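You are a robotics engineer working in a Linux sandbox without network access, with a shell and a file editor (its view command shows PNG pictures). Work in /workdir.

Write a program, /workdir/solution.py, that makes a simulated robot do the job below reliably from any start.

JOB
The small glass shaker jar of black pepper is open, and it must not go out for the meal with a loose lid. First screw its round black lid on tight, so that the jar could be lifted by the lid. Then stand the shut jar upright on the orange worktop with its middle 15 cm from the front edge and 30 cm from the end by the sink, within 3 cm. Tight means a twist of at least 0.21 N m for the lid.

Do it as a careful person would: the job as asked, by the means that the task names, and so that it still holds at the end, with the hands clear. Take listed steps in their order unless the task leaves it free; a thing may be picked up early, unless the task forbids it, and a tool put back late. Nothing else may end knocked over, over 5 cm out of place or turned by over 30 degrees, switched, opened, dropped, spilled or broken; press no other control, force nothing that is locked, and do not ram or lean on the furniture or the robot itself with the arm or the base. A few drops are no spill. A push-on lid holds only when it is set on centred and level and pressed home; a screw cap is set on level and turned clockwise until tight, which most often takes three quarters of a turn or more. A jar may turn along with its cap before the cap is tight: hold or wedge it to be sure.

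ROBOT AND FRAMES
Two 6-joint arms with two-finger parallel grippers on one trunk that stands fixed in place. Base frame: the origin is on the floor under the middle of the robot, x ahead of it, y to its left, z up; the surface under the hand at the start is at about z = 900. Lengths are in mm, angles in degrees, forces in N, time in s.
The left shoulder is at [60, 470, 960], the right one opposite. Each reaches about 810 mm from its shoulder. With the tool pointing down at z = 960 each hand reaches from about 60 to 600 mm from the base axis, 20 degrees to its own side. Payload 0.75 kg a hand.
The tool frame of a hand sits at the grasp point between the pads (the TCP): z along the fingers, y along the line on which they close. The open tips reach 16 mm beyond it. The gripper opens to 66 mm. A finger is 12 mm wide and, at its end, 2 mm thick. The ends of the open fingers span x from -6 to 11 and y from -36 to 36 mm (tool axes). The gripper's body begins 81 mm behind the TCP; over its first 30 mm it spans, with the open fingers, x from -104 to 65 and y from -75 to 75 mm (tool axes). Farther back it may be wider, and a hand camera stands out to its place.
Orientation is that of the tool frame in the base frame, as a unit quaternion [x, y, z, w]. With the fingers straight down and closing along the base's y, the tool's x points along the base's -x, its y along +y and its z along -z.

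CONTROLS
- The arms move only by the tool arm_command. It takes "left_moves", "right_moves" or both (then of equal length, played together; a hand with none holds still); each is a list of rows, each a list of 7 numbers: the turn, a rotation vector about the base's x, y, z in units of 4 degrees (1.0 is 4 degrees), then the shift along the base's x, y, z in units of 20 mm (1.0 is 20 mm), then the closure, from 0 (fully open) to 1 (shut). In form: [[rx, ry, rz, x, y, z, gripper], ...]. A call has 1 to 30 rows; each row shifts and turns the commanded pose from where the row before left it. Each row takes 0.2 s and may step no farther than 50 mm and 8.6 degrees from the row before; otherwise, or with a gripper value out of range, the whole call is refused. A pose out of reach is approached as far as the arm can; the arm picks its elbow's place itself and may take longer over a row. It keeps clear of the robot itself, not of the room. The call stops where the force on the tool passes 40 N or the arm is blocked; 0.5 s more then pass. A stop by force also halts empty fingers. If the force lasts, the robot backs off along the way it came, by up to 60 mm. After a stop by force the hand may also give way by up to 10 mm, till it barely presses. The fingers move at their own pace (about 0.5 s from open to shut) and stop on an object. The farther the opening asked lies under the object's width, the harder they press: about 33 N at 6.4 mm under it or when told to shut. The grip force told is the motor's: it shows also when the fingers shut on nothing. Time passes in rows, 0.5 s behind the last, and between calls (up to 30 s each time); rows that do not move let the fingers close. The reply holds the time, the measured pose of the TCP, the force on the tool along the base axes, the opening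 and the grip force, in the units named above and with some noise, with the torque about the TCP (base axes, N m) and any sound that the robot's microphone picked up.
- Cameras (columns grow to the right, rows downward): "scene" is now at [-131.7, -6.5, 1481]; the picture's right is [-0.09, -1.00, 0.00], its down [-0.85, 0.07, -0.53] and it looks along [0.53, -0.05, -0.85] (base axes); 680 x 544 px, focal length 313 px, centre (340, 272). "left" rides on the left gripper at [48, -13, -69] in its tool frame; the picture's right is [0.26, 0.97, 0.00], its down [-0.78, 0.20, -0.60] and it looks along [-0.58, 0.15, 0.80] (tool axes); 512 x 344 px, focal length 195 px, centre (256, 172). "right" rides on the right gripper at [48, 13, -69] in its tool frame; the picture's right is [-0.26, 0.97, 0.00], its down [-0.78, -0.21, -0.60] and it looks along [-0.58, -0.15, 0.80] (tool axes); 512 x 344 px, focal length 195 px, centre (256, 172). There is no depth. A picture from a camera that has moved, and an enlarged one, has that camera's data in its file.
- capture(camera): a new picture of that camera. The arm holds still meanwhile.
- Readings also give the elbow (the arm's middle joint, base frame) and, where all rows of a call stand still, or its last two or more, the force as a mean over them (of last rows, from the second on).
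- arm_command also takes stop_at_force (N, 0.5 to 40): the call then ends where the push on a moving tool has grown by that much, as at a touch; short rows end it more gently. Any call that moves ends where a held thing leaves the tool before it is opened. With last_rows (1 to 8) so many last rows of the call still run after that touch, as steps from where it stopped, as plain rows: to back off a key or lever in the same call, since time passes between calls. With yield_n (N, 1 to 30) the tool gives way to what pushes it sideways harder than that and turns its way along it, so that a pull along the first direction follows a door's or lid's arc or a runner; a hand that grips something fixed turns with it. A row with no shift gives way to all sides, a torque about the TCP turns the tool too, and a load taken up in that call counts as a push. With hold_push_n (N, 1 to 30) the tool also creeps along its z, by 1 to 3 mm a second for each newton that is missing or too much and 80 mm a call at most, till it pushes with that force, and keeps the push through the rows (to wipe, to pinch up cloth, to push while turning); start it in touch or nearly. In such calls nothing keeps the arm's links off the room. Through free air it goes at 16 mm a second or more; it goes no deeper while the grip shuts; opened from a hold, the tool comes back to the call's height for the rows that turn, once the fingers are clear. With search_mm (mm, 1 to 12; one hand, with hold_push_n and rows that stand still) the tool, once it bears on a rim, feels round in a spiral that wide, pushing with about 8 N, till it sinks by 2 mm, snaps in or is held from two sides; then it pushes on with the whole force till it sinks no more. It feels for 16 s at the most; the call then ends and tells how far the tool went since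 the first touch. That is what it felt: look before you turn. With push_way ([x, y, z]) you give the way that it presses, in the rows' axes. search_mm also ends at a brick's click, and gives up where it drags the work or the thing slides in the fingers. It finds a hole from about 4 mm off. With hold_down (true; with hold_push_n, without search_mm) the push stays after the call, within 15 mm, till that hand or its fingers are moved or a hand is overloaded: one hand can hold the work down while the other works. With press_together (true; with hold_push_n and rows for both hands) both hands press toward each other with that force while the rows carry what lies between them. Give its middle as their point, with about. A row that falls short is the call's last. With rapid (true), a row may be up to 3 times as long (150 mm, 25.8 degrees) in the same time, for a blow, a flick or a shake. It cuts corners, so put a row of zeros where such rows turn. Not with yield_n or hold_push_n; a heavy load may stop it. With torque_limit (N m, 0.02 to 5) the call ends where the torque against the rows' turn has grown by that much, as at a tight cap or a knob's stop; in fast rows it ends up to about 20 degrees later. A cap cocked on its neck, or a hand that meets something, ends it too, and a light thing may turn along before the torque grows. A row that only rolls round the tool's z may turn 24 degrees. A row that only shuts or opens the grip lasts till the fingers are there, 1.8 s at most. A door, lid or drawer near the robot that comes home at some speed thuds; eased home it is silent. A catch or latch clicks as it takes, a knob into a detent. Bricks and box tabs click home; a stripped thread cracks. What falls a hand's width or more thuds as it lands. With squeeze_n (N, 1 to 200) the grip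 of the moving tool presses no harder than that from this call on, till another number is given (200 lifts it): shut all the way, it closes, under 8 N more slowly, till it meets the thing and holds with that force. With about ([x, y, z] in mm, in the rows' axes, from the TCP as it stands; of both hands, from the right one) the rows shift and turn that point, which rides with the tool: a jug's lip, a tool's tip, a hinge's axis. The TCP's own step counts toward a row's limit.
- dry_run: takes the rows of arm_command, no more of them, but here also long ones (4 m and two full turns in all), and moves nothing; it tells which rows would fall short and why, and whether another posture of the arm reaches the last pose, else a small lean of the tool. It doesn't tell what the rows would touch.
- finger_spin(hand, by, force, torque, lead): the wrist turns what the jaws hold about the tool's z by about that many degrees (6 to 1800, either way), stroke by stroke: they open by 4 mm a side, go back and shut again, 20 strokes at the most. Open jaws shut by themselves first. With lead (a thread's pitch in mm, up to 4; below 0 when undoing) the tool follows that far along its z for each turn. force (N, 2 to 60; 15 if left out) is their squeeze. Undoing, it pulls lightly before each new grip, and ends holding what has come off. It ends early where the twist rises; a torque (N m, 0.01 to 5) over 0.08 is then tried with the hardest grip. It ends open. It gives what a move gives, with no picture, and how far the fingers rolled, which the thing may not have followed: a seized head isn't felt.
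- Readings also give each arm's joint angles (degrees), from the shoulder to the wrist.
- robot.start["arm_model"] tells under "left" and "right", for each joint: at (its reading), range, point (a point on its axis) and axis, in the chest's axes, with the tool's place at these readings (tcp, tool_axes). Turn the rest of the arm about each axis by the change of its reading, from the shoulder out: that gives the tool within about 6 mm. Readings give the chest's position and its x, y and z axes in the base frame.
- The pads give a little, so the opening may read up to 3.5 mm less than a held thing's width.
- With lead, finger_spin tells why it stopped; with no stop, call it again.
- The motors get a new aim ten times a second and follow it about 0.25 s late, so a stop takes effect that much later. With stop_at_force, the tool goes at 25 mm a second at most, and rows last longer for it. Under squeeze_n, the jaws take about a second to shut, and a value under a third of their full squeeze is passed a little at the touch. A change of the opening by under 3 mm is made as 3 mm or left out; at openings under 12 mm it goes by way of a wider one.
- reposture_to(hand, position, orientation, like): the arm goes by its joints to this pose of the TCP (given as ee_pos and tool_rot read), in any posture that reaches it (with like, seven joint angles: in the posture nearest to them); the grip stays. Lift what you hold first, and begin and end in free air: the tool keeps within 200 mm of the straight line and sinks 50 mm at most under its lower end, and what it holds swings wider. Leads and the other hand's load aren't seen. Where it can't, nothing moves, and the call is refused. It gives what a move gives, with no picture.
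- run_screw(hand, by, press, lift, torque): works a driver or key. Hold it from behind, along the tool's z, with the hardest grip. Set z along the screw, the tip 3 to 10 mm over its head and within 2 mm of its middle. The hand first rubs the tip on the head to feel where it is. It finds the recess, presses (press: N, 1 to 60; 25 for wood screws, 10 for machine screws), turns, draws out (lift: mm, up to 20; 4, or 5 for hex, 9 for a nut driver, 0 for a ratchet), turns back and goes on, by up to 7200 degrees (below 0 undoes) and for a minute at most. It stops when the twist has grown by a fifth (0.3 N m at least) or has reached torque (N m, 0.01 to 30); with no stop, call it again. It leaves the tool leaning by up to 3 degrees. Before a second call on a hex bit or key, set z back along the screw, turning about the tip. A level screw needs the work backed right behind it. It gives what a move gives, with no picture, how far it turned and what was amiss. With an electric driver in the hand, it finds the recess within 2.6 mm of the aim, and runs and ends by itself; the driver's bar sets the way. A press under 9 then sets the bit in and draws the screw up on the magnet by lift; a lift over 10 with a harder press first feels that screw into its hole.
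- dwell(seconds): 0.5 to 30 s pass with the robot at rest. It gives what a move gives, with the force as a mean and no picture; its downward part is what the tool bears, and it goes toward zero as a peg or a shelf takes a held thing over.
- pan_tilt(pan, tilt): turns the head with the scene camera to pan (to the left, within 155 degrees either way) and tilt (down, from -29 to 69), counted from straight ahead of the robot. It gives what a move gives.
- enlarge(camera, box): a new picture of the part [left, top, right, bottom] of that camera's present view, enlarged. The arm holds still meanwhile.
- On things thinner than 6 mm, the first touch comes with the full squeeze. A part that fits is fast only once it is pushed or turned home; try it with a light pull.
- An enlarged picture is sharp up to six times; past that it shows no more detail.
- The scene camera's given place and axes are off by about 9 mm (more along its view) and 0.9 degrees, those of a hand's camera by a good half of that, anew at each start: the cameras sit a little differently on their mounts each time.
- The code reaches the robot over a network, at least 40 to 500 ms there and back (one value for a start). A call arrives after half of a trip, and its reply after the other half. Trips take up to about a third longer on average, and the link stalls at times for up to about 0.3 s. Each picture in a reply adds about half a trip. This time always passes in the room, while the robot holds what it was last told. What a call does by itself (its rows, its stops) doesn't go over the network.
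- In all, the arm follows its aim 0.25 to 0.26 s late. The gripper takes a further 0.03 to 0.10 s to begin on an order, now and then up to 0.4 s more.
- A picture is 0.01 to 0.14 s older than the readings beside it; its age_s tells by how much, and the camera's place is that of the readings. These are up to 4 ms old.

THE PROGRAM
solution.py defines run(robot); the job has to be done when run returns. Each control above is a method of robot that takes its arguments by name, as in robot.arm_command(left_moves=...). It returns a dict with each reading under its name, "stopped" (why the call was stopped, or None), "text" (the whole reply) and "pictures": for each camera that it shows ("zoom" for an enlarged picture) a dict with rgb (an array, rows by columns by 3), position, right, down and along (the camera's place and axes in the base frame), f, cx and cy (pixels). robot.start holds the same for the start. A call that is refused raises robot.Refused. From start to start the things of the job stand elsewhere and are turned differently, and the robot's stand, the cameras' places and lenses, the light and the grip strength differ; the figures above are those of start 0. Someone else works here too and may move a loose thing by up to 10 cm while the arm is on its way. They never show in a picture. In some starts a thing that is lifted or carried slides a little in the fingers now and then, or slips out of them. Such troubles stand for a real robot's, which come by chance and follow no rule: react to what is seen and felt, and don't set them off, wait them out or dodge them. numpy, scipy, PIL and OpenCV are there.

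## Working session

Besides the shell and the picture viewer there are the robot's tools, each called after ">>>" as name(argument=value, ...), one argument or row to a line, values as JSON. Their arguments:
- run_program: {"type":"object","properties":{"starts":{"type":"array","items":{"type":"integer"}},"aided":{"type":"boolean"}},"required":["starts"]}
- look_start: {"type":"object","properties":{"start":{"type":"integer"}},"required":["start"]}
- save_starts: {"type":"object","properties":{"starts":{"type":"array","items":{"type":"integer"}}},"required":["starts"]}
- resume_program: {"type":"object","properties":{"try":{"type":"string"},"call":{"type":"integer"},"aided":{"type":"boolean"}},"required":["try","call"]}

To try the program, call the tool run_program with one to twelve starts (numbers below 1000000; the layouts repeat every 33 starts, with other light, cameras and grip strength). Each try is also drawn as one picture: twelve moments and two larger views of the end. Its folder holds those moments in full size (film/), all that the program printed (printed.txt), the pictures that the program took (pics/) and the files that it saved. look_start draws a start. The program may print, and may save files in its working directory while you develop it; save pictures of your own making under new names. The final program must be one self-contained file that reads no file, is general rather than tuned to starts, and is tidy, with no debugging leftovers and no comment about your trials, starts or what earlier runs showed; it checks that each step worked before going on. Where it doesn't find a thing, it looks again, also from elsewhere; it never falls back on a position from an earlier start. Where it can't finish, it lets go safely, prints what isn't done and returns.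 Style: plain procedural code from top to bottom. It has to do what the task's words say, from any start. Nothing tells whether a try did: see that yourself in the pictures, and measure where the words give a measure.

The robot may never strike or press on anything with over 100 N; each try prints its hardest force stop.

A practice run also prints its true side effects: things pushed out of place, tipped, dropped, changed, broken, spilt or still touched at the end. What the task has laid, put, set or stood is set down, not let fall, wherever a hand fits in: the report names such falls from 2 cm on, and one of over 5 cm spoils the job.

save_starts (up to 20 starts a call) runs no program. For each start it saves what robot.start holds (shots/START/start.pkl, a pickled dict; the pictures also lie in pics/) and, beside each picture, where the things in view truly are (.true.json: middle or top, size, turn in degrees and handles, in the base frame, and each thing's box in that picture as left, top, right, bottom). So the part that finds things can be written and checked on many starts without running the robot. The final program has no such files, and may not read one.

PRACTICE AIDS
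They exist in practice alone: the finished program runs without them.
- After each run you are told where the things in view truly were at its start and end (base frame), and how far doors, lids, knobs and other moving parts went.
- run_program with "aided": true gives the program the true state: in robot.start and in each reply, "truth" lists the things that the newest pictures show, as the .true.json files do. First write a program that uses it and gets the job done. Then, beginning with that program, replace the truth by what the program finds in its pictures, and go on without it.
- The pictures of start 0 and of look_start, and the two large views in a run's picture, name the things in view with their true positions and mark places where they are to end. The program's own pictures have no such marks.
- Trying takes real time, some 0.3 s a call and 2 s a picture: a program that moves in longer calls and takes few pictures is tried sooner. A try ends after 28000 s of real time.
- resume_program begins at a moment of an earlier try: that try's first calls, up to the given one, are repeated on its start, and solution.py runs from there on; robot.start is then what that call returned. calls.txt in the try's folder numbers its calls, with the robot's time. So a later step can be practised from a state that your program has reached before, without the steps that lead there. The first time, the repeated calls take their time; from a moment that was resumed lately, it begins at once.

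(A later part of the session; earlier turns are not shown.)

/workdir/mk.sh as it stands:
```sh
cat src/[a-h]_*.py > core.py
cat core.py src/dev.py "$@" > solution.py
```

```bash
cd /workdir && sh mk.sh && cp core.py solution.py && wc -l solution.py && sed -n 1,420p solution.py
```

```text
1079 solution.py
"""Screws the lid on the pepper jar, then stands the jar at its place on the worktop.

The right hand holds the jar from the side and the left hand turns the lid from above.
The motors' readings are too coarse for a thread, so all is measured in one frame, that of
the scene camera: it maps the worktop's speckle, and each hand finds its true pose by
matching what its own camera sees to that map. Lengths are in mm, angles in degrees.
"""
from types import SimpleNamespace

import cv2
import numpy as np
from scipy.ndimage import map_coordinates
from scipy.optimize import least_squares
from scipy.spatial.transform import Rotation

TOP = 900.0
UP = np.array([0.0, 0.0, 1.0])
HANDS = ("left", "right")
SHOULDER = {"left": np.array([60.0, 470.0, 960.0]), "right": np.array([60.0, -470.0, 960.0])}
WRIST_REACH = 598.0
WRIST_TO_TCP = 200.0
JOINT_PLAY = np.array([0.2, 0.6, 0.0, 0.4, 0.2, 0.25, 0.2])
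OPEN = 66.0
CLEAR = TOP + 170
PITCHES = (90, 80, 70, 60, 50, 40, 30, 22)
SIDE_PITCH, SIDE_SWING = 7, 25
LOOKOUTS = {"left": [(380, 230), (440, 380), (380, 100)], "right": [(380, -120), (440, -20), (440, -220)]}

GOAL = np.array([150.0, 300.0])
TIGHT = 0.21
STROKE = 150

# Round things, as convex parts made of rings (radius, height over the foot).
LID = [[(19.25, 0.0), (19.05, 16.3), (18.05, 17.75)]]
JAR = [[(19.5, 0.0), (21.5, 3.0), (21.5, 74.0)], [(16.5, 84.0), (17.5, 90.0), (17.5, 96.0), (16.5, 100.0)]]
MOUTH, SEAT, HOME, CHEST, WAIST = 100.0, 88.2, 85.3, 66.0, 48.0
CAPPED, SHUT = ([JAR[0], [(radius, height + rim) for radius, height in LID[0]]] for rim in (SEAT, HOME))

# The outline of an open fingertip as the hand camera sees it, in tool axes.
FINGERTIP = np.array([[13.3, 40.9, -4.7], [8.9, 33.0, 15.3], [-0.7, 32.5, 14.2], [-7.5, 34.3, -5.8]])
PAD = np.array([1.0, 0.0, 8.0])
GRIPPER = np.array([(x, side * y, z) for side in (-1, 1) for x, y, z in (
    (0, 38, 10), (18, 62, -35), (-18, 62, -35), (25, 75, -75), (-25, 75, -75), (25, 30, -75), (-25, 30, -75),
    (66, 25, -70), (50, 15, -55), (-65, 20, -95), (-104, 25, -95))])

TRIM = np.array([24.0, 23.0])
MAP_X = np.arange(180.0, 800.0)
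MAP_Y = np.arange(-600.0, 700.0)


class Trouble(Exception):
    """A step has not worked."""


# ---------------------------------------------------------------- geometry

def unit(v):
    return v / np.linalg.norm(v, axis=-1, keepdims=True)


def flat(v):
    return np.asarray(v, float) * [1, 1, 0]


def span(v):
    return float(np.linalg.norm(v))


def turn(vector):
    """The rotation matrix of a rotation vector."""
    return cv2.Rodrigues(np.radians(np.asarray(vector, float)))[0]


def turn_between(old, new):
    return Rotation.from_matrix(new @ old.T).as_rotvec(degrees=True)


def camera_of(picture):
    """A picture with its camera; the columns of axes are right, down and along."""
    axes = np.array([picture["right"], picture["down"], picture["along"]], float).T
    return dict(rgb=picture["rgb"], place=np.array(picture["position"], float), f=picture["f"],
                axes=Rotation.from_matrix(axes).as_matrix(), centre=np.array([picture["cx"], picture["cy"]]))


def nudged(camera, step):
    """The camera shifted by step[:3] and turned by step[3:]."""
    return dict(camera, place=camera["place"] + step[:3], axes=turn(step[3:]) @ camera["axes"])


def project(camera, points):
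    local = (points - camera["place"]) @ camera["axes"]
    return camera["centre"] + camera["f"] * local[..., :2] / np.maximum(local[..., 2:], 1.0)


def sample(image, pixels):
    return map_coordinates(image, [pixels[..., 1] - 0.5, pixels[..., 0] - 0.5], order=1, mode="nearest")


def find_edges(image, pixels, normals, reach, least):
    """The strongest rise of the image along each normal, and whether it is a clear one."""
    offsets = np.linspace(-reach, reach, 33)
    lines = pixels[:, None] + offsets[:, None] * normals[:, None]
    rise = sample(image, lines + normals[:, None]) - sample(image, lines - normals[:, None])
    peak = offsets[(rise * (1 - 0.4 * (offsets / reach) ** 2)).argmax(1)]
    near = np.where(abs(offsets - peak[:, None]) < 2.1, rise, 0)
    weight = np.maximum(near - 0.5 * near.max(1, keepdims=True), 1e-9)
    found = pixels + (weight @ offsets / weight.sum(1))[:, None] * normals
    return found, (near.max(1) > least) & (abs(peak) < reach)


# ---------------------------------------------------------------- the worktop as a map

def orange(rgb):
    """How surely each pixel shows the worktop's colour, from 0 to 1."""
    red, green, blue = np.moveaxis(cv2.GaussianBlur(rgb.astype(np.float32), (0, 0), 0.7) + 4, -1, 0)
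    return np.clip(np.minimum((red / blue - 1.7) / 0.6, (red / green - 1.2) / 0.2), 0, 1)


def from_above(camera, image, xs=MAP_X, ys=MAP_Y):
    """The image laid on the worktop, one cell to a millimetre; rows go with x, columns with y."""
    lens = np.array([[camera["f"], 0, camera["centre"][0] - 0.5], [0, camera["f"], camera["centre"][1] - 0.5], [0, 0, 1]])
    warp = lens @ camera["axes"].T @ np.column_stack([[0, 1, 0], [1, 0, 0], [xs[0], ys[0], TOP] - camera["place"]])
    laid = cv2.warpPerspective(image, warp, (len(ys), len(xs)), flags=cv2.INTER_LINEAR | cv2.WARP_INVERSE_MAP)
    depth = warp[2, 0] * np.arange(len(ys)) + warp[2, 1] * np.arange(len(xs))[:, None] + warp[2, 2]
    return laid * (depth > 10)


def speckle(camera):
    """The worktop's fine pattern from above with even contrast, and where the camera sees it."""
    shade = cv2.GaussianBlur(np.log(camera["rgb"][..., :2].astype(np.float32).sum(-1) + 10), (0, 0), 0.6)
    bare = cv2.erode((orange(camera["rgb"]) > 0.6).astype(np.float32), np.ones((3, 3)))
    seen = (from_above(camera, bare) > 0.999).astype(np.float32)

    def mean(image, width):
        return cv2.GaussianBlur(image * seen, (0, 0), width) / (cv2.GaussianBlur(seen, (0, 0), width) + 1e-6)

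    shade = from_above(camera, shade)
    detail = (mean(shade, 0.7) - mean(shade, 4)) * seen
    return detail / np.sqrt(mean(detail ** 2, 4) + 1e-5), seen


def match_patches(pattern, camera, reach, slack):
    """Points of the map and the pixels that show them, as far as they agree on one view."""
    detail, seen = speckle(camera)
    half, rim = 16, 16 + reach
    padded = np.pad(pattern, reach)
    guessed, found = [], []
    for i in range(half, len(MAP_X) - half, 14):
        for j in range(half, len(MAP_Y) - half, 14):
            cells = np.s_[i - half:i + half, j - half:j + half]
            if not seen[i, j] or seen[cells].mean() < 0.7:
                continue
            window = padded[i - half:i + rim + reach, j - half:j + rim + reach]
            fit = cv2.matchTemplate(window, detail[cells], cv2.TM_CCORR) / (2 * half) ** 2
            a, b = np.unravel_index(fit.argmax(), fit.shape)
            if fit[a, b] < 0.22 or min(a, b) == 0 or max(a, b) == 2 * reach:
                continue
            peak = [0.5 * (p - r) / (p - 2 * q + r - 1e-9) for p, q, r in (fit[a - 1:a + 2, b], fit[a, b - 1:b + 2])]
            guessed.append([MAP_X[i], MAP_Y[j], TOP])
            found.append([MAP_X[i] + a + peak[0] - reach, MAP_Y[j] + b + peak[1] - reach, TOP])
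    guessed, found = np.reshape(guessed, (-1, 3)), np.reshape(found, (-1, 3))
    agreed = np.zeros(len(found), bool)
    if len(found) >= 10:
        agreed = cv2.findHomography(guessed[:, :2], found[:, :2], cv2.RANSAC, slack, maxIters=10000)[1].ravel() > 0
    return found[agreed], project(camera, guessed[agreed]), agreed.sum() / max(len(found), 1)


def locate_camera(pattern, camera, rough=False):
    """The camera at its true pose with the matches that tell it, or None. rough widens the search."""
    guesses = [(0, 0)] + [(rise, yaw) for rise in (0, -15, 15) for yaw in (4, -4, 8, -8, 0) if rough and (rise or yaw)]
    for rise, yaw in guesses:
        step = np.array([0, 0, rise, 0, 0, yaw], float)
        for reach, slack in ((55 if rough else 22, 1.5), (10, 1.2), (3, 0.8)):
            points, pixels, share = match_patches(pattern, nudged(camera, step), reach, slack)
            if len(points) < 12:
                break
            step = least_squares(lambda x: np.append(project(nudged(camera, x), points) - pixels, x * np.repeat([0.01, 0.05], 3)),
                                 step, loss="soft_l1", f_scale=0.3).x
        else:
            if len(points) >= 30 and share > 0.5 and span(step[:3]) < 60 and span(step[3:]) < 14:
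                return dict(nudged(camera, step), points=points, pixels=pixels)
    return None


def scene_tilt(scene_place, views):
    """The turn of the scene camera that makes its map flat and square for the located views."""
    def misfit(x):
        errors = [0.05 * x[:2]]
        for view, step in zip(views, x[2:].reshape(-1, 6)):
            rays = (view["points"] - scene_place) @ turn([x[0], x[1], 0]).T
            points = scene_place + rays * (TOP - scene_place[2]) / rays[:, 2:]
            errors.append((project(nudged(view, step), points) - view["pixels"]).ravel())
        return np.concatenate(errors)

    x = least_squares(misfit, np.zeros(2 + 6 * len(views)), loss="soft_l1", f_scale=0.3, x_scale="jac").x
    return turn([x[0], x[1], 0])


# ---------------------------------------------------------------- finding things in pictures

def fit_mount(camera):
    """A hand camera's true pose in tool axes, from the open fingertips that it shows, or None."""
    points, ahead = [], []
    for side in (-1, 1):
        corners = FINGERTIP * [1, side, 1]
        for a, b, shares in zip(corners, corners[1:], ((0, 0.9, 12), (0.2, 0.8, 6), (0.15, 1, 12))):
            points.append(a + np.linspace(*shares)[:, None] * (b - a))
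            ahead.append(points[-1] + 0.01 * side * (b - a))
    points = np.vstack(points)
    normals = unit(project(camera, np.vstack(ahead)) - project(camera, points))[:, ::-1] * [-1, 1]
    red = cv2.GaussianBlur(camera["rgb"][..., 0].astype(np.float32), (0, 0), 0.8)
    shifts = np.mgrid[-18:19:1.5, -12:13:1.5, -21:22:1.5].reshape(3, -1).T
    pixels = project(camera, points - shifts[:, None])
    contrast = sample(np.sqrt(red), pixels + 3 * normals) - sample(np.sqrt(red), pixels - 3 * normals)
    step = np.append(shifts[np.clip(contrast, -4, 4).mean(1).argmax()], np.zeros(3))
    for reach in (6, 3, 3):
        edges, clear = find_edges(red, project(nudged(camera, step), points), normals, reach, 10)
        fit = least_squares(lambda x: np.append(((project(nudged(camera, x), points) - edges) * normals).sum(1)[clear] / 0.4,
                                                x[3:] / 0.3), step, loss="cauchy")
        step = fit.x
    return nudged(camera, step) if (abs(fit.fun[:-3]) < 2).sum() > 0.7 * len(points) else None


def outline(camera, shape, pose):
    """Points on a round thing's outline in its own axes, and their outward normals in the picture.

    A pose is the foot's place and the lean about x and y."""
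    angles = np.radians(np.arange(0, 360, 4))
    circle = np.column_stack([np.cos(angles), np.sin(angles), 0 * angles])
    parts = []
    for rings in shape:
        cloud = np.vstack([radius * circle + height * UP for radius, height in rings])
        pixels = project(camera, placed(cloud, pose)).astype(np.float32)
        hull = cv2.convexHull(pixels, returnPoints=False).ravel()
        hull = np.append(hull, hull[0])
        sides = np.diff(pixels[hull], axis=0).astype(float)
        way = np.append(0, np.cumsum(np.linalg.norm(sides, axis=1)))
        stations = (np.arange(90) + 0.5) / 90 * way[-1]
        points = np.column_stack([np.interp(stations, way, column) for column in cloud[hull].T])
        parts.append((points, unit(sides[np.searchsorted(way, stations) - 1])[:, ::-1] * [1, -1], pixels[hull]))
    kept = []
    for points, normals, own in parts:
        free = [all(cv2.pointPolygonTest(hull, tuple(pixel), True) < -3 for _, _, hull in parts if hull is not own)
                for pixel in project(camera, placed(points, pose))]
        kept.append((points[free], normals[free]))
    return np.vstack([k[0] for k in kept]), np.vstack([k[1] for k in kept])


def placed(points, pose):
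    return points @ turn([pose[3], pose[4], 0]).T * pose[5] + pose[:3]


def fit_round(cameras, shape, foot, doubt, lean=(0, 0)):
    """Fits a pose to the thing's outline against the worktop.

    doubt tells how far off the guess may be: sideways, in height, in lean and in size.
    Also gives the largest share of the outline that a camera shows."""
    guess, doubt = np.array([*foot, *lean, 1.0]), np.repeat(doubt, [2, 1, 2, 1])
    warmth = [cv2.GaussianBlur(c["rgb"][..., 0].astype(np.float32) - c["rgb"][..., 2], (0, 0), 0.7) for c in cameras]

    def sights(pose):
        for camera, image in zip(cameras, warmth):
            points, normals = outline(camera, shape, pose)
            pixels = project(camera, placed(points, pose))
            grain = max((pose[:3] - camera["place"]) @ camera["axes"][:, 2], 20) / camera["f"]
            least = max(4.0, 0.1 * np.percentile(sample(image, pixels + 3 / grain * normals), 75))
            yield camera, image, points, pixels, normals, grain, least

    grid = np.meshgrid(*[np.linspace(-1.5, 1.5, 13) if d else [0.0] for d in doubt[:3]])
    grid = np.reshape(grid, (3, -1)).T
    score = -0.02 * (grid ** 2).sum(1)
    for camera, image, points, _, normals, grain, least in sights(guess):
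        pixels = project(camera, placed(points, guess) + (grid * doubt[:3])[:, None])
        across = max(1 / grain, 1.5) * normals
        score += np.clip((sample(image, pixels + across) - sample(image, pixels - across)) / (4 * least), -1, 1).mean(1)
    x = np.append(grid[score.argmax()], np.zeros(3))
    for reach in (2.5, 1.2, 1.2):
        found = []
        for camera, image, points, pixels, normals, grain, least in sights(guess + x * doubt):
            edges, clear = find_edges(image, pixels, normals, max(reach / grain, 2.5), least)
            found.append((camera, points[clear], normals[clear] * grain, edges[clear], len(points)))

        def gaps(x):
            return [((project(c, placed(p, guess + x * doubt)) - e) * n).sum(1) for c, p, n, e, _ in found]

        x = least_squares(lambda x: np.append(np.concatenate(gaps(x)) / (0.25 * reach), x), x, loss="cauchy").x
    return guess + x * doubt, max((abs(gap) < 0.7).sum() / sight[4] for gap, sight in zip(gaps(x), found))


def likely_feet(camera, shape, box):
    """The few places within box (x from, to, y from, to) where the thing seems to stand, best first."""
    radius, height = shape[0][-1]
    feet = np.mgrid[box[0]:box[1]:3.0, box[2]:box[3]:3.0, TOP:TOP + 1].reshape(3, -1).T
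    worktop = orange(camera["rgb"])
    middle = project(camera, feet + 0.5 * height * UP)
    feet = feet[(sample(worktop, middle) < 0.5) & (middle > 0).all(1) & (middle < worktop.shape[::-1]).all(1)]
    away = unit(flat(feet - camera["place"]))
    across = np.cross(UP, away)
    spots = [(angle, 0) for angle in range(90, 271, 30)]
    if len(shape) == 1:
        spots += [(angle, height) for angle in range(-90, 91, 30)]
    else:
        spots += [(angle, z) for angle in (-90, 90) for z in range(10, 71, 10)]

    def ring(image, r):
        return np.mean([sample(image, project(camera, feet + r * np.cos(np.radians(angle)) * away
                                              + r * np.sin(np.radians(angle)) * across + z * UP)) for angle, z in spots], axis=0)

    light = camera["rgb"][..., 0].astype(np.float32)
    dark = sample(cv2.blur(light, (3, 3)), project(camera, feet + height * UP)) < 0.7 * ring(light, radius + 8)
    score = ring(worktop, radius + 7) - ring(worktop, radius - 6) - 0.5 * ring(worktop, 0) - 0.5 * ~dark
    score += 0.2 * (ring(worktop, radius + 2) - ring(worktop, radius - 2))
    best = []
    while len(best) < 3 and len(feet) and score.max() > 0.45:
        best.append(feet[score.argmax()])
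        score[np.linalg.norm(feet - best[-1], axis=1) < 15] = 0
    return best


def first_border(tiled, across, along):
    """The straight line where the tiles begin along an image's first axis: a point and a way."""
    total = np.cumsum(tiled, axis=0)
    rise = total[30:] - 2 * total[15:-15] + total[:-30]
    first = (rise - 0.2 * total[:-30]).argmax(0)
    points = np.column_stack([across[first + 15] + 0.5, along])[rise[first, np.arange(len(along))] > 6]
    best = []
    for a in points[::10]:
        for slope in np.arange(-0.1, 0.1, 0.005):
            best = max(best, points[abs((points - a) @ [1, slope]) < 2.5], key=len)
    if len(best) < 120:
        raise Trouble("the worktop's edges were not found")
    line = cv2.fitLine(best.astype(np.float32), cv2.DIST_L2, 0, 0.01, 0.01).ravel().astype(float)
    return line[2:], line[:2] * np.sign(line[1])


def worktop_frame(cameras):
    """The worktop's front corner by the sink, and the ways from it to the back and along the front."""
    warmth = np.max([from_above(c, c["rgb"][..., 0].astype(np.float32) - c["rgb"][..., 2]) for c in cameras], axis=0)
    tiled = np.clip((warmth / np.percentile(warmth, 80) - 0.48) / 0.25, 0, 1)
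    front, along = first_border(tiled, MAP_X, MAP_Y)
    end = first_border(tiled.T, MAP_Y, MAP_X)[0][::-1]
    corner = np.append(front + (end - front) @ along * along, TOP)
    ways = np.array([[along[1], -along[0], 0], [along[0], along[1], 0]])
    return corner - TRIM @ ways, ways


# ---------------------------------------------------------------- the arms

def jacobian(rig, hand):
    """How the tool shifts and turns for one degree of each joint, in the present posture."""
    model = rig.robot.start["arm_model"][hand]
    rotation, shift, axes, points = np.eye(3), np.zeros(3), [], []
    for axis, point, start, angle in zip(model["axis"], model["point"], model["at"], rig.reply[hand + "_joint angles"]):
        axes.append(rotation @ axis)
        points.append(rotation @ point + shift)
        rotation = rotation @ turn(np.multiply(axis, angle - start))
        shift = points[-1] - rotation @ point
    levers = rotation @ model["tcp"] + shift - np.array(points)
    return np.vstack([np.radians(np.cross(axes, levers)).T, np.transpose(axes)])


def read_pose(rig, hand):
    return np.array(rig.reply[hand + "_ee_pos"]), Rotation.from_quat(rig.reply[hand + "_tool_rot"]).as_matrix()


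def posture(rig, hand):
    """What the error of the present reading depends on: offsets in the joints and of the whole frame."""
    frame = np.zeros((6, 4))
    frame[:3, :3] = 8 * np.eye(3)
    frame[:, 3] = np.append(np.radians(np.cross(UP, read_pose(rig, hand)[0])), UP)
    return SimpleNamespace(joints=np.array(rig.reply[hand + "_joint angles"]), moves=jacobian(rig, hand), frame=frame)


def likeness(a, b):
    """The covariance of the readings' errors in two postures."""
    fixed = np.array([1.0, 1.0, 0.0, 1.5, 2.0, 2.0, 2.5]) ** 2
    changing = 0.4 ** 2 * np.exp(-span((a.joints - b.joints) * [1, 1, 0, 1, 0.5, 1, 0.3]) / 150)
    return (a.moves * (fixed + changing)) @ b.moves.T + a.frame @ b.frame.T


def true_pose(rig, hand):
    """The tool's pose: its reading, put right by the errors seen in like postures."""
    place, axes = read_pose(rig, hand)
    fixes = rig.fixes[hand]
    if not fixes:
        return place, axes
    now = posture(rig, hand)
    spread = np.block([[likeness(a, b) for b, _ in fixes] for a, _ in fixes])
    noise = np.outer(np.sqrt(np.arange(len(fixes))[::-1]) + 0.3, [0.3, 0.3, 0.3, 0.1, 0.1, 0.1]).ravel()
    weights = np.linalg.solve(spread + np.diag(noise ** 2), np.concatenate([error for _, error in fixes]))
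    error = np.hstack([likeness(now, b) for b, _ in fixes]) @ weights
    return place + error[:3], turn(error[3:]) @ axes


def attitude(hand, place, pitch, swing=0.0):
    """Tool axes that point away from the shoulder, but for a swing to the left, and pitch below the level."""
    x, y, _ = place - SHOULDER[hand]
    return turn((np.degrees(np.arctan2(y, x)) + swing) * UP) @ turn([0, 90 + pitch, 0])


def stretch(hand, place, axes):
    """The way from the shoulder to the wrist at this pose."""
    return place - WRIST_TO_TCP * axes[:, 2] - SHOULDER[hand]


def reaches(hand, place, axes):
    return span(stretch(hand, place, axes)) < WRIST_REACH - 4


def before(place, axes):
    """The place at a clear height from which the tool comes to this pose."""
    place = place - 60 * axes[:, 2]
    return flat(place) + max(place[2], CLEAR) * UP


def gets_to(hand, place, axes):
    return reaches(hand, place, axes) and reaches(hand, before(place, axes), axes)


def steepest(hand, places):
```

```bash
cd /workdir && sed -n 420,760p solution.py
```

```text
def steepest(hand, places):
    """The steepest pitch at which the hand gets to all these places, or 0."""
    return next((pitch for pitch in PITCHES if all(gets_to(hand, place, attitude(hand, place, pitch)) for place in places)), 0)


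def command(rig, hand, steps, **options):
    """Plays steps (shift, then turn) at the hand's present closure. Gives why it was stopped, or None."""
    rows = [[*(step[3:] / 4), *(step[:3] / 20), rig.closure[hand]] for step in np.asarray(steps, float)]
    for first in range(0, len(rows), 30):
        before = np.array(rig.reply[hand + "_joint angles"])
        rig.reply = rig.robot.arm_command(**{hand + "_moves": np.array(rows[first:first + 30]).tolist()}, **options)
        went = rig.reply[hand + "_joint angles"] - before
        rig.drive[hand] = np.where(abs(went) > 0.35, np.sign(went), rig.drive[hand])
        if rig.reply["stopped"]:
            break
    return rig.reply["stopped"]


def move(rig, hand, place, axes, pace=30.0):
    """Takes the tool straight to a pose, by pace mm a row. Short moves allow for the joints' friction."""
    start, start_axes = true_pose(rig, hand)
    way = np.append(place - start, read_pose(rig, hand)[1] @ start_axes.T @ turn_between(start_axes, axes))
    count = int(max(span(way[:3]) / pace, span(way[3:]) / 7.0)) + 1
    path = np.outer(np.arange(count + 1) / count, way)
    for row in path[1:]:
        arm = stretch(hand, start + row[:3], turn(row[3:]) @ start_axes)
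        row[:3] -= unit(arm) * max(span(arm) - WRIST_REACH, 0)
    steps = np.diff(path, axis=0)
    if span(way[:3]) < 130 and span(way[3:]) < 20:
        moves = jacobian(rig, hand)
        needed = np.linalg.solve(moves.T @ moves + 0.01 * np.eye(7), moves.T @ way)
        drive = np.where(abs(needed) > 0.08, np.sign(needed), 0.5 * rig.drive[hand])
        steps[0] += moves @ (JOINT_PLAY * (drive - rig.drive[hand]))
        rig.drive[hand] = drive
    if command(rig, hand, steps):
        raise Trouble(f"the {hand} arm was stopped on its way ({rig.reply['stopped']})")


def settle(rig, hand, place, axes, within=1.5, slack=(1, 1, 1.7)):
    """Moves until the tool rests within so many mm of the pose; slack widens that along the tool's axes."""
    for _ in range(8):
        move(rig, hand, place, axes, pace=15.0)
        now, now_axes = true_pose(rig, hand)
        miss = span((now - place) @ axes / slack)
        if miss < within and span(turn_between(now_axes, axes)) < 0.3 + 0.3 * within * slack[0]:
            return
    if miss > within + 3.5:
        raise Trouble(f"the {hand} hand did not get to its place")


def fine_turns(rig, hand, shift):
    """The turns of waist, shoulder and wrist that shift the tool; each has a way of its own, and the tool leans a little."""
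    turns = np.zeros(7)
    turns[[0, 1, 5]] = np.linalg.solve(jacobian(rig, hand)[:3, [0, 1, 5]], shift)
    return turns


def nudge(rig, hand, shift):
    """A fine shift of a tool that points down."""
    needed = fine_turns(rig, hand, shift)
    needed[1] *= abs(shift[2]) > 0
    drive = np.where(abs(needed) > 0.04, np.sign(needed), rig.drive[hand])
    needed += 0.6 * JOINT_PLAY * (drive - rig.drive[hand])
    rig.drive[hand] = drive
    return command(rig, hand, [jacobian(rig, hand) @ needed])


def set_grip(rig, hand, gap, squeeze=200):
    """Opens or shuts the fingers toward a gap, and gives the gap that they reach."""
    rig.closure[hand] = float(np.clip(1 - gap / OPEN, 0, 1))
    command(rig, hand, np.zeros((3, 6)), squeeze_n=squeeze)
    return rig.reply[hand + "_finger_gap"]


def rest(rig):
    rig.reply = rig.robot.dwell(seconds=0.5)


# ---------------------------------------------------------------- looking

def scene_view(rig, point=None, width=113):
    """A new picture of the scene camera: all of it, or the part around a point."""
    if point is None:
        camera = camera_of(rig.robot.capture(camera="scene")["pictures"]["scene"])
    else:
        size = np.array([width, round(0.8 * width)])
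        corner = np.clip(project(rig.scene, point) - size / 2, 0, rig.scene["rgb"].shape[1::-1] - size).astype(int)
        camera = camera_of(rig.robot.enlarge(camera="scene", box=[*corner.tolist(), *(corner + size).tolist()])["pictures"]["zoom"])
    return dict(camera, place=rig.scene["place"], axes=rig.scene["axes"])


def hand_view(rig, hand):
    """A new picture of a hand camera, at the pose where it is thought to be."""
    rest(rig)
    camera = camera_of(rig.robot.capture(camera=hand)["pictures"][hand])
    if hand not in rig.mount:
        return camera
    place, axes = true_pose(rig, hand)
    return dict(camera, place=place + axes @ rig.mount[hand]["place"], axes=axes @ rig.mount[hand]["axes"])


def note_fix(rig, hand, view):
    """Keeps the error of the hand's present reading, as its located camera tells it."""
    axes = view["axes"] @ rig.mount[hand]["axes"].T
    place = view["place"] - axes @ rig.mount[hand]["place"]
    read, read_axes = read_pose(rig, hand)
    rig.fixes[hand].append((posture(rig, hand), np.append(place - read, turn_between(read_axes, axes))))


def take_fix(rig, hand):
    """Locates the hand on the map. Gives its camera's view, or None if that didn't match."""
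    if hand not in rig.mapped:
        return None
    view = hand_view(rig, hand)
    view = locate_camera(rig.pattern, view) or locate_camera(rig.pattern, view, rough=True)
    if view:
        note_fix(rig, hand, view)
    return view


def fix_by_lid(rig, hand, lid):
    """Locates the hand by the bearing of the dark lid, for a camera that doesn't show the worktop's speckle."""
    view = hand_view(rig, hand)
    view["rgb"] = view["rgb"] * np.uint8([1, 0, 0])
    pose, share = max((fit_round([view], LID, lid, (doubt, doubt, 3, 0.1)) for doubt in (6, 13, 20)), key=lambda fit: fit[1])
    if share < 0.3:
        raise Trouble(f"the {hand} hand's camera doesn't show the lid")
    bearing = unit(pose[:3] - view["place"])
    note_fix(rig, hand, dict(view, place=lid - (lid - view["place"]) @ bearing * bearing))


def draw_map(rig, tiles):
    """Lays the scene camera's close views on the worktop."""
    tiles = [dict(tile, place=rig.scene["place"], axes=rig.scene["axes"]) for tile in tiles]
    details, seen = zip(*map(speckle, tiles))
    rig.pattern = (sum(details) / np.maximum(sum(seen), 1)).astype(np.float32)
    return tiles


def look_from(rig, hand, spot):
    place = np.array([*spot, CLEAR])
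    move(rig, hand, place, attitude(hand, place, steepest(hand, [place])))


def park(rig, hand):
    """Takes a hand that is clear of everything out of the scene camera's way."""
    place = SHOULDER[hand] + [250, 0, 170]
    if span(true_pose(rig, hand)[0] - place) > 50:
        move(rig, hand, place, attitude(hand, place, 90, SIDE_SWING), pace=40.0)


def calibrate(rig, hand):
    """Finds how the camera sits on the hand. Gives a view of it that is located on the map, or None."""
    rig.mount.pop(hand, None)
    for spot in LOOKOUTS[hand]:
        look_from(rig, hand, spot)
        view = hand_view(rig, hand)
        place, axes = read_pose(rig, hand)
        told = dict(view, place=(view["place"] - place) @ axes, axes=axes.T @ view["axes"])
        fitted = fit_mount(told)
        view = fitted and locate_camera(rig.pattern, view, rough=True)
        if view:
            break
    rig.mount[hand] = fitted or told
    park(rig, hand)
    return view


def find(rig, shapes, least, size_doubt=0.0):
    """The pose of a thing that stands on the worktop, or None. The scene camera looks first, then the hands' do."""
    box = [rig.corner[0], rig.corner[0] + 320, rig.corner[1], rig.corner[1] + 950]
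    for hand, spot in [(None, None)] + [(hand, spot) for hand in rig.mapped for spot in LOOKOUTS[hand]]:
        if hand:
            look_from(rig, hand, spot)
        view = take_fix(rig, hand) if hand else scene_view(rig)
        if hand:
            park(rig, hand)
        best, best_share = None, least
        for foot in likely_feet(view, shapes[0], box) if view else []:
            close = view if hand else scene_view(rig, foot + 40 * UP)
            for shape in shapes:
                pose, share = fit_round([close], shape, foot, (5, 0, 0, size_doubt))
                if share > best_share:
                    best, best_share = pose, share
            if best_share > least + 0.2:
                break
        if best is not None:
            return best
    return None


def find_jar(rig):
    """Where the jar stands, and its shape: CAPPED or SHUT if the lid is level and down on its neck, else JAR."""
    pose = find(rig, [JAR, CAPPED, SHUT], 0.42)
    if pose is None:
        raise Trouble("the jar was not found standing on the worktop")
    views = [scene_view(rig, pose[:3] + 60 * UP)]
    foot = fit_round(views, JAR[:1], pose[:3], (6, 0, 0, 0))[0][:3]
    lid, share = fit_round(views, LID, foot + (SEAT + 2) * UP, (0.3, 6, 0, 0))
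    if share > 0.52 and HOME - 2.3 < lid[2] - TOP < SEAT + 2.3:
        return pose[:3], SHUT if lid[2] - TOP < HOME + 1.3 else CAPPED
    return pose[:3], JAR


def survey(rig):
    """Maps the worktop, sets the map's scale by the lid's size and finds the jar's place."""
    for hand in HANDS:
        park(rig, hand)
    rig.reply = rig.robot.pan_tilt(pan=4, tilt=46)
    rest(rig)
    rig.scene = camera_of(rig.robot.capture(camera="scene")["pictures"]["scene"])
    rig.corner, ways = worktop_frame([rig.scene])
    spots = [(110, 110), (110, 380), (110, 650), (110, 900), (420, 150), (420, 500), (420, 850)]
    tiles = draw_map(rig, [scene_view(rig, rig.corner + spot @ ways, int(0.43 * rig.scene["f"])) for spot in spots])
    views = [calibrate(rig, hand) for hand in HANDS]
    rig.mapped = [hand for hand, view in zip(HANDS, views) if view]
    if "left" not in rig.mapped:
        raise Trouble("the left hand's camera could not be located")
    rig.scene["axes"] = scene_tilt(rig.scene["place"], [view for view in views if view]) @ rig.scene["axes"]
    draw_map(rig, tiles)
    lid = find(rig, [LID], 0.7, size_doubt=0.03)
    if lid is None:
        raise Trouble("the lid was not found on the worktop")
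    rig.scene["place"][2] = TOP + (rig.scene["place"][2] - TOP) / lid[5]
    rig.corner, rig.ways = worktop_frame(draw_map(rig, tiles))
    rig.fixes = {hand: [] for hand in HANDS}
    rig.goal = rig.corner + GOAL @ rig.ways


def close_views(rig, hand, point):
    """Locates the hand, and gives the views of a point that it and the scene camera have."""
    return [view for view in (take_fix(rig, hand), scene_view(rig, point)) if view]


def bare_share(view, points, radius):
    """How much of a level disc around each point the view shows as bare worktop."""
    disc = radius * np.array([turn(angle * UP)[0] * share for angle in range(0, 360, 30) for share in (0.5, 1)])
    pixels = project(view, np.asarray(points)[..., None, :] + disc)
    inside = (pixels > 0).all(-1) & (pixels < view["rgb"].shape[1::-1]).all(-1)
    red, bare = view["rgb"][..., 0], orange(view["rgb"]) > 0.7
    bare &= red > 0.55 * np.median(np.append(red[bare], 0))
    return (inside * sample(bare.astype(np.float32), pixels)).mean(-1)


def check_place(views, name, shape, foot):
    """Where a standing thing is exactly, if it is still about where it was."""
    pose, share = fit_round(views, shape, foot, (4, 0, 0, 0))
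    if share < 0.4 or bare_share(views[-1], pose[:3] + 10 * UP, 13) > 0.25:
        raise Trouble(f"the {name} is no longer where it was")
    return pose[:3]


# ---------------------------------------------------------------- handling

def first_fix(rig, hand):
    """Locates a hand that has not been located yet."""
    if hand in rig.mapped and not rig.fixes[hand]:
        look_from(rig, hand, LOOKOUTS[hand][0])
        take_fix(rig, hand)


def come_before(rig, hand, place, axes):
    """Brings the open hand, at a clear height, before a pose."""
    first_fix(rig, hand)
    move(rig, hand, before(place, axes), axes)


def reach_for(rig, hand, place, axes, run_up=20.0):
    """Takes the open hand to a pose, the last part of the way along its fingers."""
    settle(rig, hand, place - run_up * axes[:, 2], axes, within=2.5)
    settle(rig, hand, place, axes, within=1.2)


def grasp(rig, hand, name, foot):
    """Shuts the fingers gently and then hard, and notes where the thing's foot is in the tool."""
    set_grip(rig, hand, 0, squeeze=10)
    if not 35.5 < set_grip(rig, hand, 0) < 45:
        raise Trouble(f"the {hand} hand has missed the {name}")
    place, axes = true_pose(rig, hand)
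    rig.held[hand] = (foot - place) @ axes * [1, 0, 1]


def held_foot(rig, hand):
    """Where the foot of the held thing is now."""
    if rig.reply[hand + "_finger_gap"] < 25:
        raise Trouble(f"the {hand} hand has lost what it held")
    place, axes = true_pose(rig, hand)
    return place + axes @ rig.held[hand]


def check_hold(rig, views, axes):
    """Measures how the lid now sits in the left hand. Gives the axes, turned so that it is level with them."""
    place, now = true_pose(rig, "left")
    lean = np.degrees(np.cross(UP, now @ axes.T @ UP))[:2]
    fits = [fit_round(views, LID, held_foot(rig, "left") - sunk * UP, (3, 4, 4, 0), lean) for sunk in (0, 9)]
    pose, share = max(fits, key=lambda fit: fit[1] + 0.08 * (fit is fits[0]))
    if share < 0.25:
        raise Trouble("the lid has slid out of place in the fingers")
    rig.held["left"] = (pose[:3] - place) @ now
    slid = np.append(pose[3:5] - lean, 0) @ now[:, 1]
    return axes @ turn([0, -slid, 0]) if abs(slid) > 3 else axes


def ease_off(rig, hand):
    """Takes the downward push off a hand, so that it doesn't sink when it lets go."""
    for _ in range(8):
        if rig.reply[hand + "_contact_force"][2] > 3:
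            command(rig, hand, [[0, 0, 3, 0, 0, 0]])


def touch_down(rig, hand):
    """Lowers the hand in small steps until the worktop bears what it holds."""
    lag = 0.0
    for _ in range(40):
        height = held_foot(rig, hand)[2]
        if command(rig, hand, [[0, 0, -2, 0, 0, 0]]):
            return
        lag = 0.0 if height - held_foot(rig, hand)[2] > 0.8 else lag + 2
        if rig.reply[hand + "_contact_force"][2] > 15 or lag >= np.interp(height - TOP, [1.5, 2.5, 8], [4, 12, 24]):
            ease_off(rig, hand)
            return
    raise Trouble("the worktop was not felt")


def release(rig, hand):
    """Opens the fingers, at first just a little."""
    set_grip(rig, hand, 47)
    rig.held.pop(hand, None)
    set_grip(rig, hand, OPEN)


def withdraw(rig, hand):
    """Draws the hand back and up to a clear height."""
    place, axes = true_pose(rig, hand)
    if place[2] < CLEAR - 25:
        place = place - 60 * axes[:, 2]
        move(rig, hand, place, axes, pace=10.0)
    if place[2] < CLEAR - 10:
        move(rig, hand, flat(place) + (CLEAR + 10) * UP, axes)
```

```bash
cd /workdir && sed -n 760,1079p solution.py
```

```text
def leave(rig, hand):
    release(rig, hand)
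    withdraw(rig, hand)
    park(rig, hand)


def shades(view, pixels):
    return sample(cv2.GaussianBlur(np.sqrt(view["rgb"][..., 0].astype(np.float32)), (0, 0), 1.5), pixels)


def carry_jar(rig, hand, target, axes):
    """Carries the held jar low over the worktop in short steps, up to the target or until it slides in the fingers."""
    start, start_axes = held_foot(rig, hand), true_pose(rig, hand)[1]
    view = hand_view(rig, hand)
    facing = unit(flat(view["place"] - start))
    side = [start + z * UP + 18 * turn(angle * UP) @ facing for z in range(-10, 101, 2) for angle in range(-45, 46, 15)]
    pixels = project(view, np.array(side))
    steps = int(span(target - start) / 13) + 1
    for share in np.arange(steps + 1) / steps:
        now = turn(share * turn_between(start_axes, axes)) @ start_axes
        place = start + share * (target - start) + 16 * UP - now @ rig.held[hand]
        for _ in range(3):
            move(rig, hand, place, now, pace=7.0)
            if held_foot(rig, hand)[2] > TOP + 8:
                break
        last, view = view, hand_view(rig, hand)
        if np.corrcoef(shades(last, pixels), shades(view, pixels))[0, 1] < 0.93:
            return


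def plan_leg(rig, jar, target):
    """The pitch, the hand and the end of the jar's next leg: the target, or a stop if two legs are steeper than one."""
    def best(start, end):
        return max((steepest(hand, [start + 80 * UP, end + 80 * UP]), hand) for hand in rig.mapped)

    def worth(stop):
        first, second = min(best(jar, stop)[0], 60), min(best(stop, target)[0], 60)
        return min(first, second), min(first, 50)

    stop = max((jar + share * (target - jar) for share in np.linspace(1, 0.2, 17)), key=worth)
    return *best(jar, stop), stop


def move_jar(rig, jar, shape, target):
    """Stands the jar at the target, or on the way there, with the hand that gets at it best."""
    pitch, hand, target = plan_leg(rig, jar, target)
    if not pitch:
        raise Trouble("neither hand can take the jar there")
    axes = attitude(hand, jar, pitch)
    come_before(rig, hand, jar + WAIST * UP, axes)
    jar = check_place(close_views(rig, hand, jar + 60 * UP), "jar", shape, jar)
    settle(rig, hand, jar + WAIST * UP - 90 * axes[:, 2], axes, within=4)
    jar = check_place(close_views(rig, hand, jar + 60 * UP), "jar", shape, jar)
    reach_for(rig, hand, jar + WAIST * UP, axes, run_up=75)
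    grasp(rig, hand, "jar", jar)
    carry_jar(rig, hand, target, attitude(hand, target, pitch))
    touch_down(rig, hand)
    leave(rig, hand)


def front_places(rig, spacing):
    """A grid of places on the front part of the worktop."""
    return [rig.corner + (back, along) @ rig.ways for back in range(50, 171, spacing) for along in range(200, 900, spacing)]


def lay_lid_aside(rig):
    """Sets the held lid down on the nearest bare part of the worktop."""
    withdraw(rig, "left")
    foot, axes = held_foot(rig, "left"), true_pose(rig, "left")[1]
    views = [view for view in (take_fix(rig, "left"), scene_view(rig)) if view]
    places = [place for place in front_places(rig, 30) if gets_to("left", place, axes)]
    bare = np.min([np.max([bare_share(view, places, radius) for view in views], axis=0) for radius in (35, 90)], axis=0)
    place = places[np.argmin(np.linalg.norm(places - foot, axis=1) - 3000 * bare)]
    move(rig, "left", flat(place) + foot[2] * UP - axes @ rig.held["left"], axes)
    settle(rig, "left", place + 10 * UP - axes @ rig.held["left"], axes, within=4)


def let_go(rig):
    """Sets down what the hands carry, and takes them clear."""
    for hand in HANDS:
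        try:
            if hand in rig.held and rig.reply[hand + "_finger_gap"] > 25:
                if held_foot(rig, hand)[2] > TOP + MOUTH - 3:
                    lay_lid_aside(rig)
                if TOP + 2 < held_foot(rig, hand)[2] < TOP + CHEST:
                    touch_down(rig, hand)
        except (Trouble, rig.robot.Refused) as trouble:
            print(f"Setting down has not worked: {trouble}")
        try:
            leave(rig, hand)
        except (Trouble, rig.robot.Refused) as trouble:
            print(f"The {hand} hand is not clear: {trouble}")


# ---------------------------------------------------------------- the job

def plan_lid_grasp(lid, jar):
    """The steepest pitch (or 0), and a swing, with which the left hand takes the lid clear of the jar and reaches its mouth."""
    for pitch in range(steepest("left", [flat(jar) + (CLEAR + 20) * UP]), 39, -10):
        options = []
        for swing in range(-40, 141, 10):
            axes = attitude("left", lid, pitch, swing)
            points = lid + 12 * UP + (GRIPPER - PAD) @ axes.T - jar
            points = np.vstack([points - back * axes[:, 2] for back in (0, 30, 60)])
            room = np.maximum(np.linalg.norm(points[:, :2], axis=1) - 22, points[:, 2] - MOUTH).min()
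            if room > 14 and gets_to("left", lid + 12 * UP, axes):
                options.append((min(room, 35) - 0.05 * abs(swing), swing))
        if options:
            return pitch, max(options)[1]
    return 0, 0


def take_lid(rig, lid, jar, axes):
    """Picks the lid up from the worktop."""
    come_before(rig, "left", lid + 12 * UP - axes @ PAD, axes)
    for near in (True, False):
        lid = check_place(close_views(rig, "left", lid), "lid", LID, lid)
        if bare_share(scene_view(rig, jar), jar + 10 * UP, 13) > 0.25:
            raise Trouble("the jar is no longer where it was")
        if near:
            settle(rig, "left", lid + 12 * UP - axes @ PAD - 45 * axes[:, 2], axes, within=6)
    reach_for(rig, "left", lid + 12 * UP - axes @ PAD, axes)
    grasp(rig, "left", "lid", lid)
    withdraw(rig, "left")


def lower_lid(rig, mouth):
    """Lowers the lid, kept centred, until the neck guides it or it rests lightly on the rim."""
    lag = 0.0
    for _ in range(50):
        miss = held_foot(rig, "left") - mouth
        centred = span(flat(miss)) < 0.6
        rests = miss[2] < 4 and lag > (3.5 if miss[2] < 2 else 7)
        if miss[2] < -2.5 or rests and centred:
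            return
        down = 1.8 * (not rests and (centred or not -1.5 < miss[2] < 3.5))
        if lag > 18 or nudge(rig, "left", -0.7 * flat(miss) - down * UP):
            break
        sunk = miss[2] + mouth[2] - held_foot(rig, "left")[2]
        lag = 0.0 if sunk > 1 else lag + down
    raise Trouble("the lid could not be set on the jar's mouth")


def set_lid_on(rig, jar, pitch):
    """Sets the held lid on the neck of the standing jar."""
    axes = attitude("left", jar, pitch)
    beyond = -25 * unit(flat(axes[:, 0]))
    move(rig, "left", flat(jar + beyond) + CLEAR * UP, axes)
    settle(rig, "left", jar + beyond + (MOUTH + 35) * UP - axes @ rig.held["left"], axes, within=5)
    views = close_views(rig, "left", jar + 90 * UP)
    jar = check_place(views, "jar", JAR, jar)
    axes = check_hold(rig, views, axes)
    leaning = turn(jacobian(rig, "left")[3:] @ fine_turns(rig, "left", 14 * UP)) @ axes
    settle(rig, "left", jar + (MOUTH + 14) * UP - leaning @ rig.held["left"], leaning, within=3.5)
    views = close_views(rig, "left", jar + 70 * UP)
    if span(check_place(views, "jar", JAR, jar) - jar) > 2:
        raise Trouble("the jar has been moved")
    check_hold(rig, views, axes)
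    lower_lid(rig, jar + MOUTH * UP)
    leave(rig, "left")


def elbow_room(rig, place):
    """How far a place lies within the part of the worktop where the left hand can stand upright over the right."""
    back = (place - rig.corner) @ rig.ways[0]
    return min(497 - span(flat(place - SHOULDER["left"])), 748 - span(flat(place - SHOULDER["right"])), back - 35, 180 - back)


def work_place(rig, jar, lid=None):
    """A bare place nearby where both hands can work on the jar, and where it is not in the way of a loose lid."""
    places = [place for place in front_places(rig, 12) if elbow_room(rig, place) > 10]
    costs = [span(place - jar) + 20 * max(18 - elbow_room(rig, place), 0) for place in places]
    costs -= 200 * bare_share(scene_view(rig), places, 30)
    for index, place in enumerate(places if lid is not None else []):
        gap = min(span(jar + share * (place - jar) - lid) for share in np.linspace(0.1, 1, 20))
        costs[index] += 100 * max(65 - gap, 0) - 10 * plan_lid_grasp(lid, place)[0]
    return places[np.argmin(costs)]


def lift_lid_off(rig, jar):
    """Takes a lid that sits askew off the jar and lays it on the worktop."""
    pitch = steepest("left", [flat(jar) + (CLEAR + 20) * UP])
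    options = [attitude("left", jar, pitch, swing) for swing in range(-40, 141, 10)]
    options = [axes for axes in options if gets_to("left", jar + (MOUTH + 15) * UP, axes)]
    if not pitch or not options:
        raise Trouble("the left hand cannot get at the jar's mouth")
    come_before(rig, "left", jar + (MOUTH + 15) * UP, attitude("left", jar, pitch))
    views = close_views(rig, "left", jar + 80 * UP)
    jar = check_place(views, "jar", JAR[:1], jar)
    leans = [(0, 0)] + [18 * turn(angle * UP)[0, :2] for angle in range(0, 360, 45)]
    pose, share = max((fit_round(views, LID, jar + (MOUTH - 4) * UP, (3, 4, 6, 0), lean) for lean in leans), key=lambda fit: fit[1])
    if share < 0.5 or pose[2] < TOP + HOME - 2:
        raise Trouble("the lid was found neither on the worktop nor on the jar")
    axes = max(options, key=lambda axes: abs(axes[:2, 1] @ pose[3:5]))
    place = placed(12 * UP, pose) - axes @ PAD
    come_before(rig, "left", place, axes)
    take_fix(rig, "left")
    reach_for(rig, "left", place, axes, run_up=30)
    grasp(rig, "left", "lid", pose[:3])
    move(rig, "left", place + 35 * UP, axes, pace=4.0)
    let_go(rig)


def cap_jar(rig, jar):
    """Puts the lid on the open jar, or clears the way for that."""
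    pose = find(rig, [LID], 0.7)
    if pose is None:
        lift_lid_off(rig, jar)
        return
    lid = pose[:3]
    pitch, swing = plan_lid_grasp(lid, jar)
    if pitch:
        take_lid(rig, lid, jar, attitude("left", lid, pitch, swing))
        set_lid_on(rig, jar, pitch)
    else:
        move_jar(rig, jar, JAR, work_place(rig, jar, lid))


def hold_jar(rig, jar, shape):
    """Grips the standing jar from the side with the right hand, which bears down a little so as not to lift it."""
    axes = attitude("right", jar, SIDE_PITCH, SIDE_SWING)
    ahead = unit(flat(axes[:, 2]))
    between = flat(jar - 150 * ahead) + CLEAR * UP
    first_fix(rig, "right")
    move(rig, "right", between, attitude("right", between, 45, SIDE_SWING + 10))
    take_fix(rig, "right")
    for back, rise in ((100, 40), (55, 16)):
        jar = check_place([scene_view(rig, jar + 50 * UP)], "jar", shape, jar)
        settle(rig, "right", jar + (CHEST + rise) * UP - back * ahead, axes, within=rise / 4)
        if "right" in rig.mapped:
            take_fix(rig, "right")
        else:
            fix_by_lid(rig, "right", jar + SEAT * UP)
    jar = check_place([scene_view(rig, jar + 50 * UP)], "jar", shape, jar)
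    settle(rig, "right", jar + CHEST * UP - 3 * ahead, axes, within=1.7, slack=(2.3, 1, 2.3))
    for _ in range(6):
        if rig.reply["right_contact_force"][2] < 1:
            command(rig, "right", [[0, 0, -2, 0, 0, 0]])
    grasp(rig, "right", "jar", jar)


def turn_lid(rig, twists):
    """One clockwise stroke, pressing lightly. Gives whether the lid came tight.

    twists gathers the readings; the first ones, of the free thread, tell the friction."""
    axis, turned = read_pose(rig, "left")[1][:, 2], 0
    while turned < STROKE:
        net = np.array(twists) - min(np.median(twists[:5] or [0]), 0.12)
        if len(net) > 1 and net[-2:].min() > 1.6 * TIGHT or len(net) > 9 and net[-10:].min() > 1.1 * TIGHT:
            return True
        step = 5 if len(net) and net[-1] > 0.5 * TIGHT else 15
        if command(rig, "left", [np.append(np.zeros(3), step / 2 * axis)] * 2, hold_push_n=3):
            raise Trouble("the left hand was stopped while it turned the lid")
        turned += step
        twists.append(-read_pose(rig, "left")[1][:, 2] @ rig.reply["left_torque"])
    return False


def screw_lid(rig):
    """Turns the lid, stroke by stroke, until it is tight on the jar that the right hand holds."""
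    twists = []
    axes = attitude("left", held_foot(rig, "right"), 90, STROKE + 15)
    for _ in range(6):
        lid = held_foot(rig, "right") + SEAT * UP
        come_before(rig, "left", lid + 18 * UP, axes)
        pose, share = fit_round(close_views(rig, "left", lid), LID, lid, (3, 2, 0, 0))
        if share < 0.3:
            raise Trouble("the lid is not to be seen on the jar")
        reach_for(rig, "left", pose[:3] + 19.5 * UP, axes)
        grasp(rig, "left", "lid", lid)
        tight = turn_lid(rig, twists)
        ease_off(rig, "left")
        release(rig, "left")
        withdraw(rig, "left")
        if tight:
            park(rig, "left")
            return
    raise Trouble("the lid does not come tight")




def next_step(rig):
    """Looks how things stand and does what comes next. Gives whether the job is done."""
    if rig.goal is None:
        survey(rig)
    jar, shape = find_jar(rig)
    rig.tight = shape is not JAR and rig.tightenings >= (1 if shape is SHUT else 2)
    if shape is JAR:
        rig.tightenings = 0
        cap_jar(rig, jar)
    elif not rig.tight and elbow_room(rig, jar) < 0:
        move_jar(rig, jar, shape, work_place(rig, jar))
    elif not rig.tight:
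        hold_jar(rig, jar, shape)
        screw_lid(rig)
        rig.tightenings += 1
        leave(rig, "right")
    elif span(jar - rig.goal) > 14:
        rig.tightenings = 2
        move_jar(rig, jar, SHUT, rig.goal)
    else:
        return True
    return False


def run(robot):
    rig = SimpleNamespace(robot=robot, reply=robot.start, goal=None, tight=False, tightenings=0, mount={}, held={},
                          fixes={hand: [] for hand in HANDS}, closure=dict.fromkeys(HANDS, 0.0),
                          drive={hand: np.zeros(7) for hand in HANDS})
    for _ in range(24):
        try:
            if next_step(rig):
                print("Done: the lid is tight and the jar stands at its place.")
                return
        except (Trouble, robot.Refused) as trouble:
            print(f"Letting go and looking again: {trouble}")
            let_go(rig)
    print("Not done: " + ("" if rig.tight else "the lid is not screwed tight, and ") + "the jar has not been stood at its place.")
```

```bash
cd /workdir && cat mk.sh && cat ed.py && tail -c 200 src/f_steps.py | cat -A | tail -5 && head -c 200 src/g_run.py | cat -A | head -5; ls src; python3 -m pyflakes core.py 2>&1 | head
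```

```text
cat src/[a-h]_*.py > core.py
cat core.py src/dev.py "$@" > solution.py
import re
def sub(f,a,b):
    f='src/'+f;s=open(f).read();assert s.count(a)==1,(f,a,s.count(a));open(f,'w').write(s.replace(a,b))
def fn(f,name,new):
    f='src/'+f;s=open(f).read();m=re.search(r'^def %s\(.*?(?=^\n\n(def|# -)|^\n*\Z)'%name,s,re.S|re.M);assert m,name
    open(f,'w').write(s[:m.start()]+new.lstrip('\n')+s[m.end()+(0 if new else 2):])
            park(rig, "left")$
            return$
    raise Trouble("the lid does not come tight")$
$
$
$
$
def next_step(rig):$
    """Looks how things stand and does what comes next. Gives whether the job is done."""$
    if rig.goal is None:$
a_head.py
b_geom.py
c_map.py
d_things.py
dev.py
dev2.py
dev_cock.py
e_arm.py
f_steps.py
g_run.py
python3.13: No module named pyflakes
```

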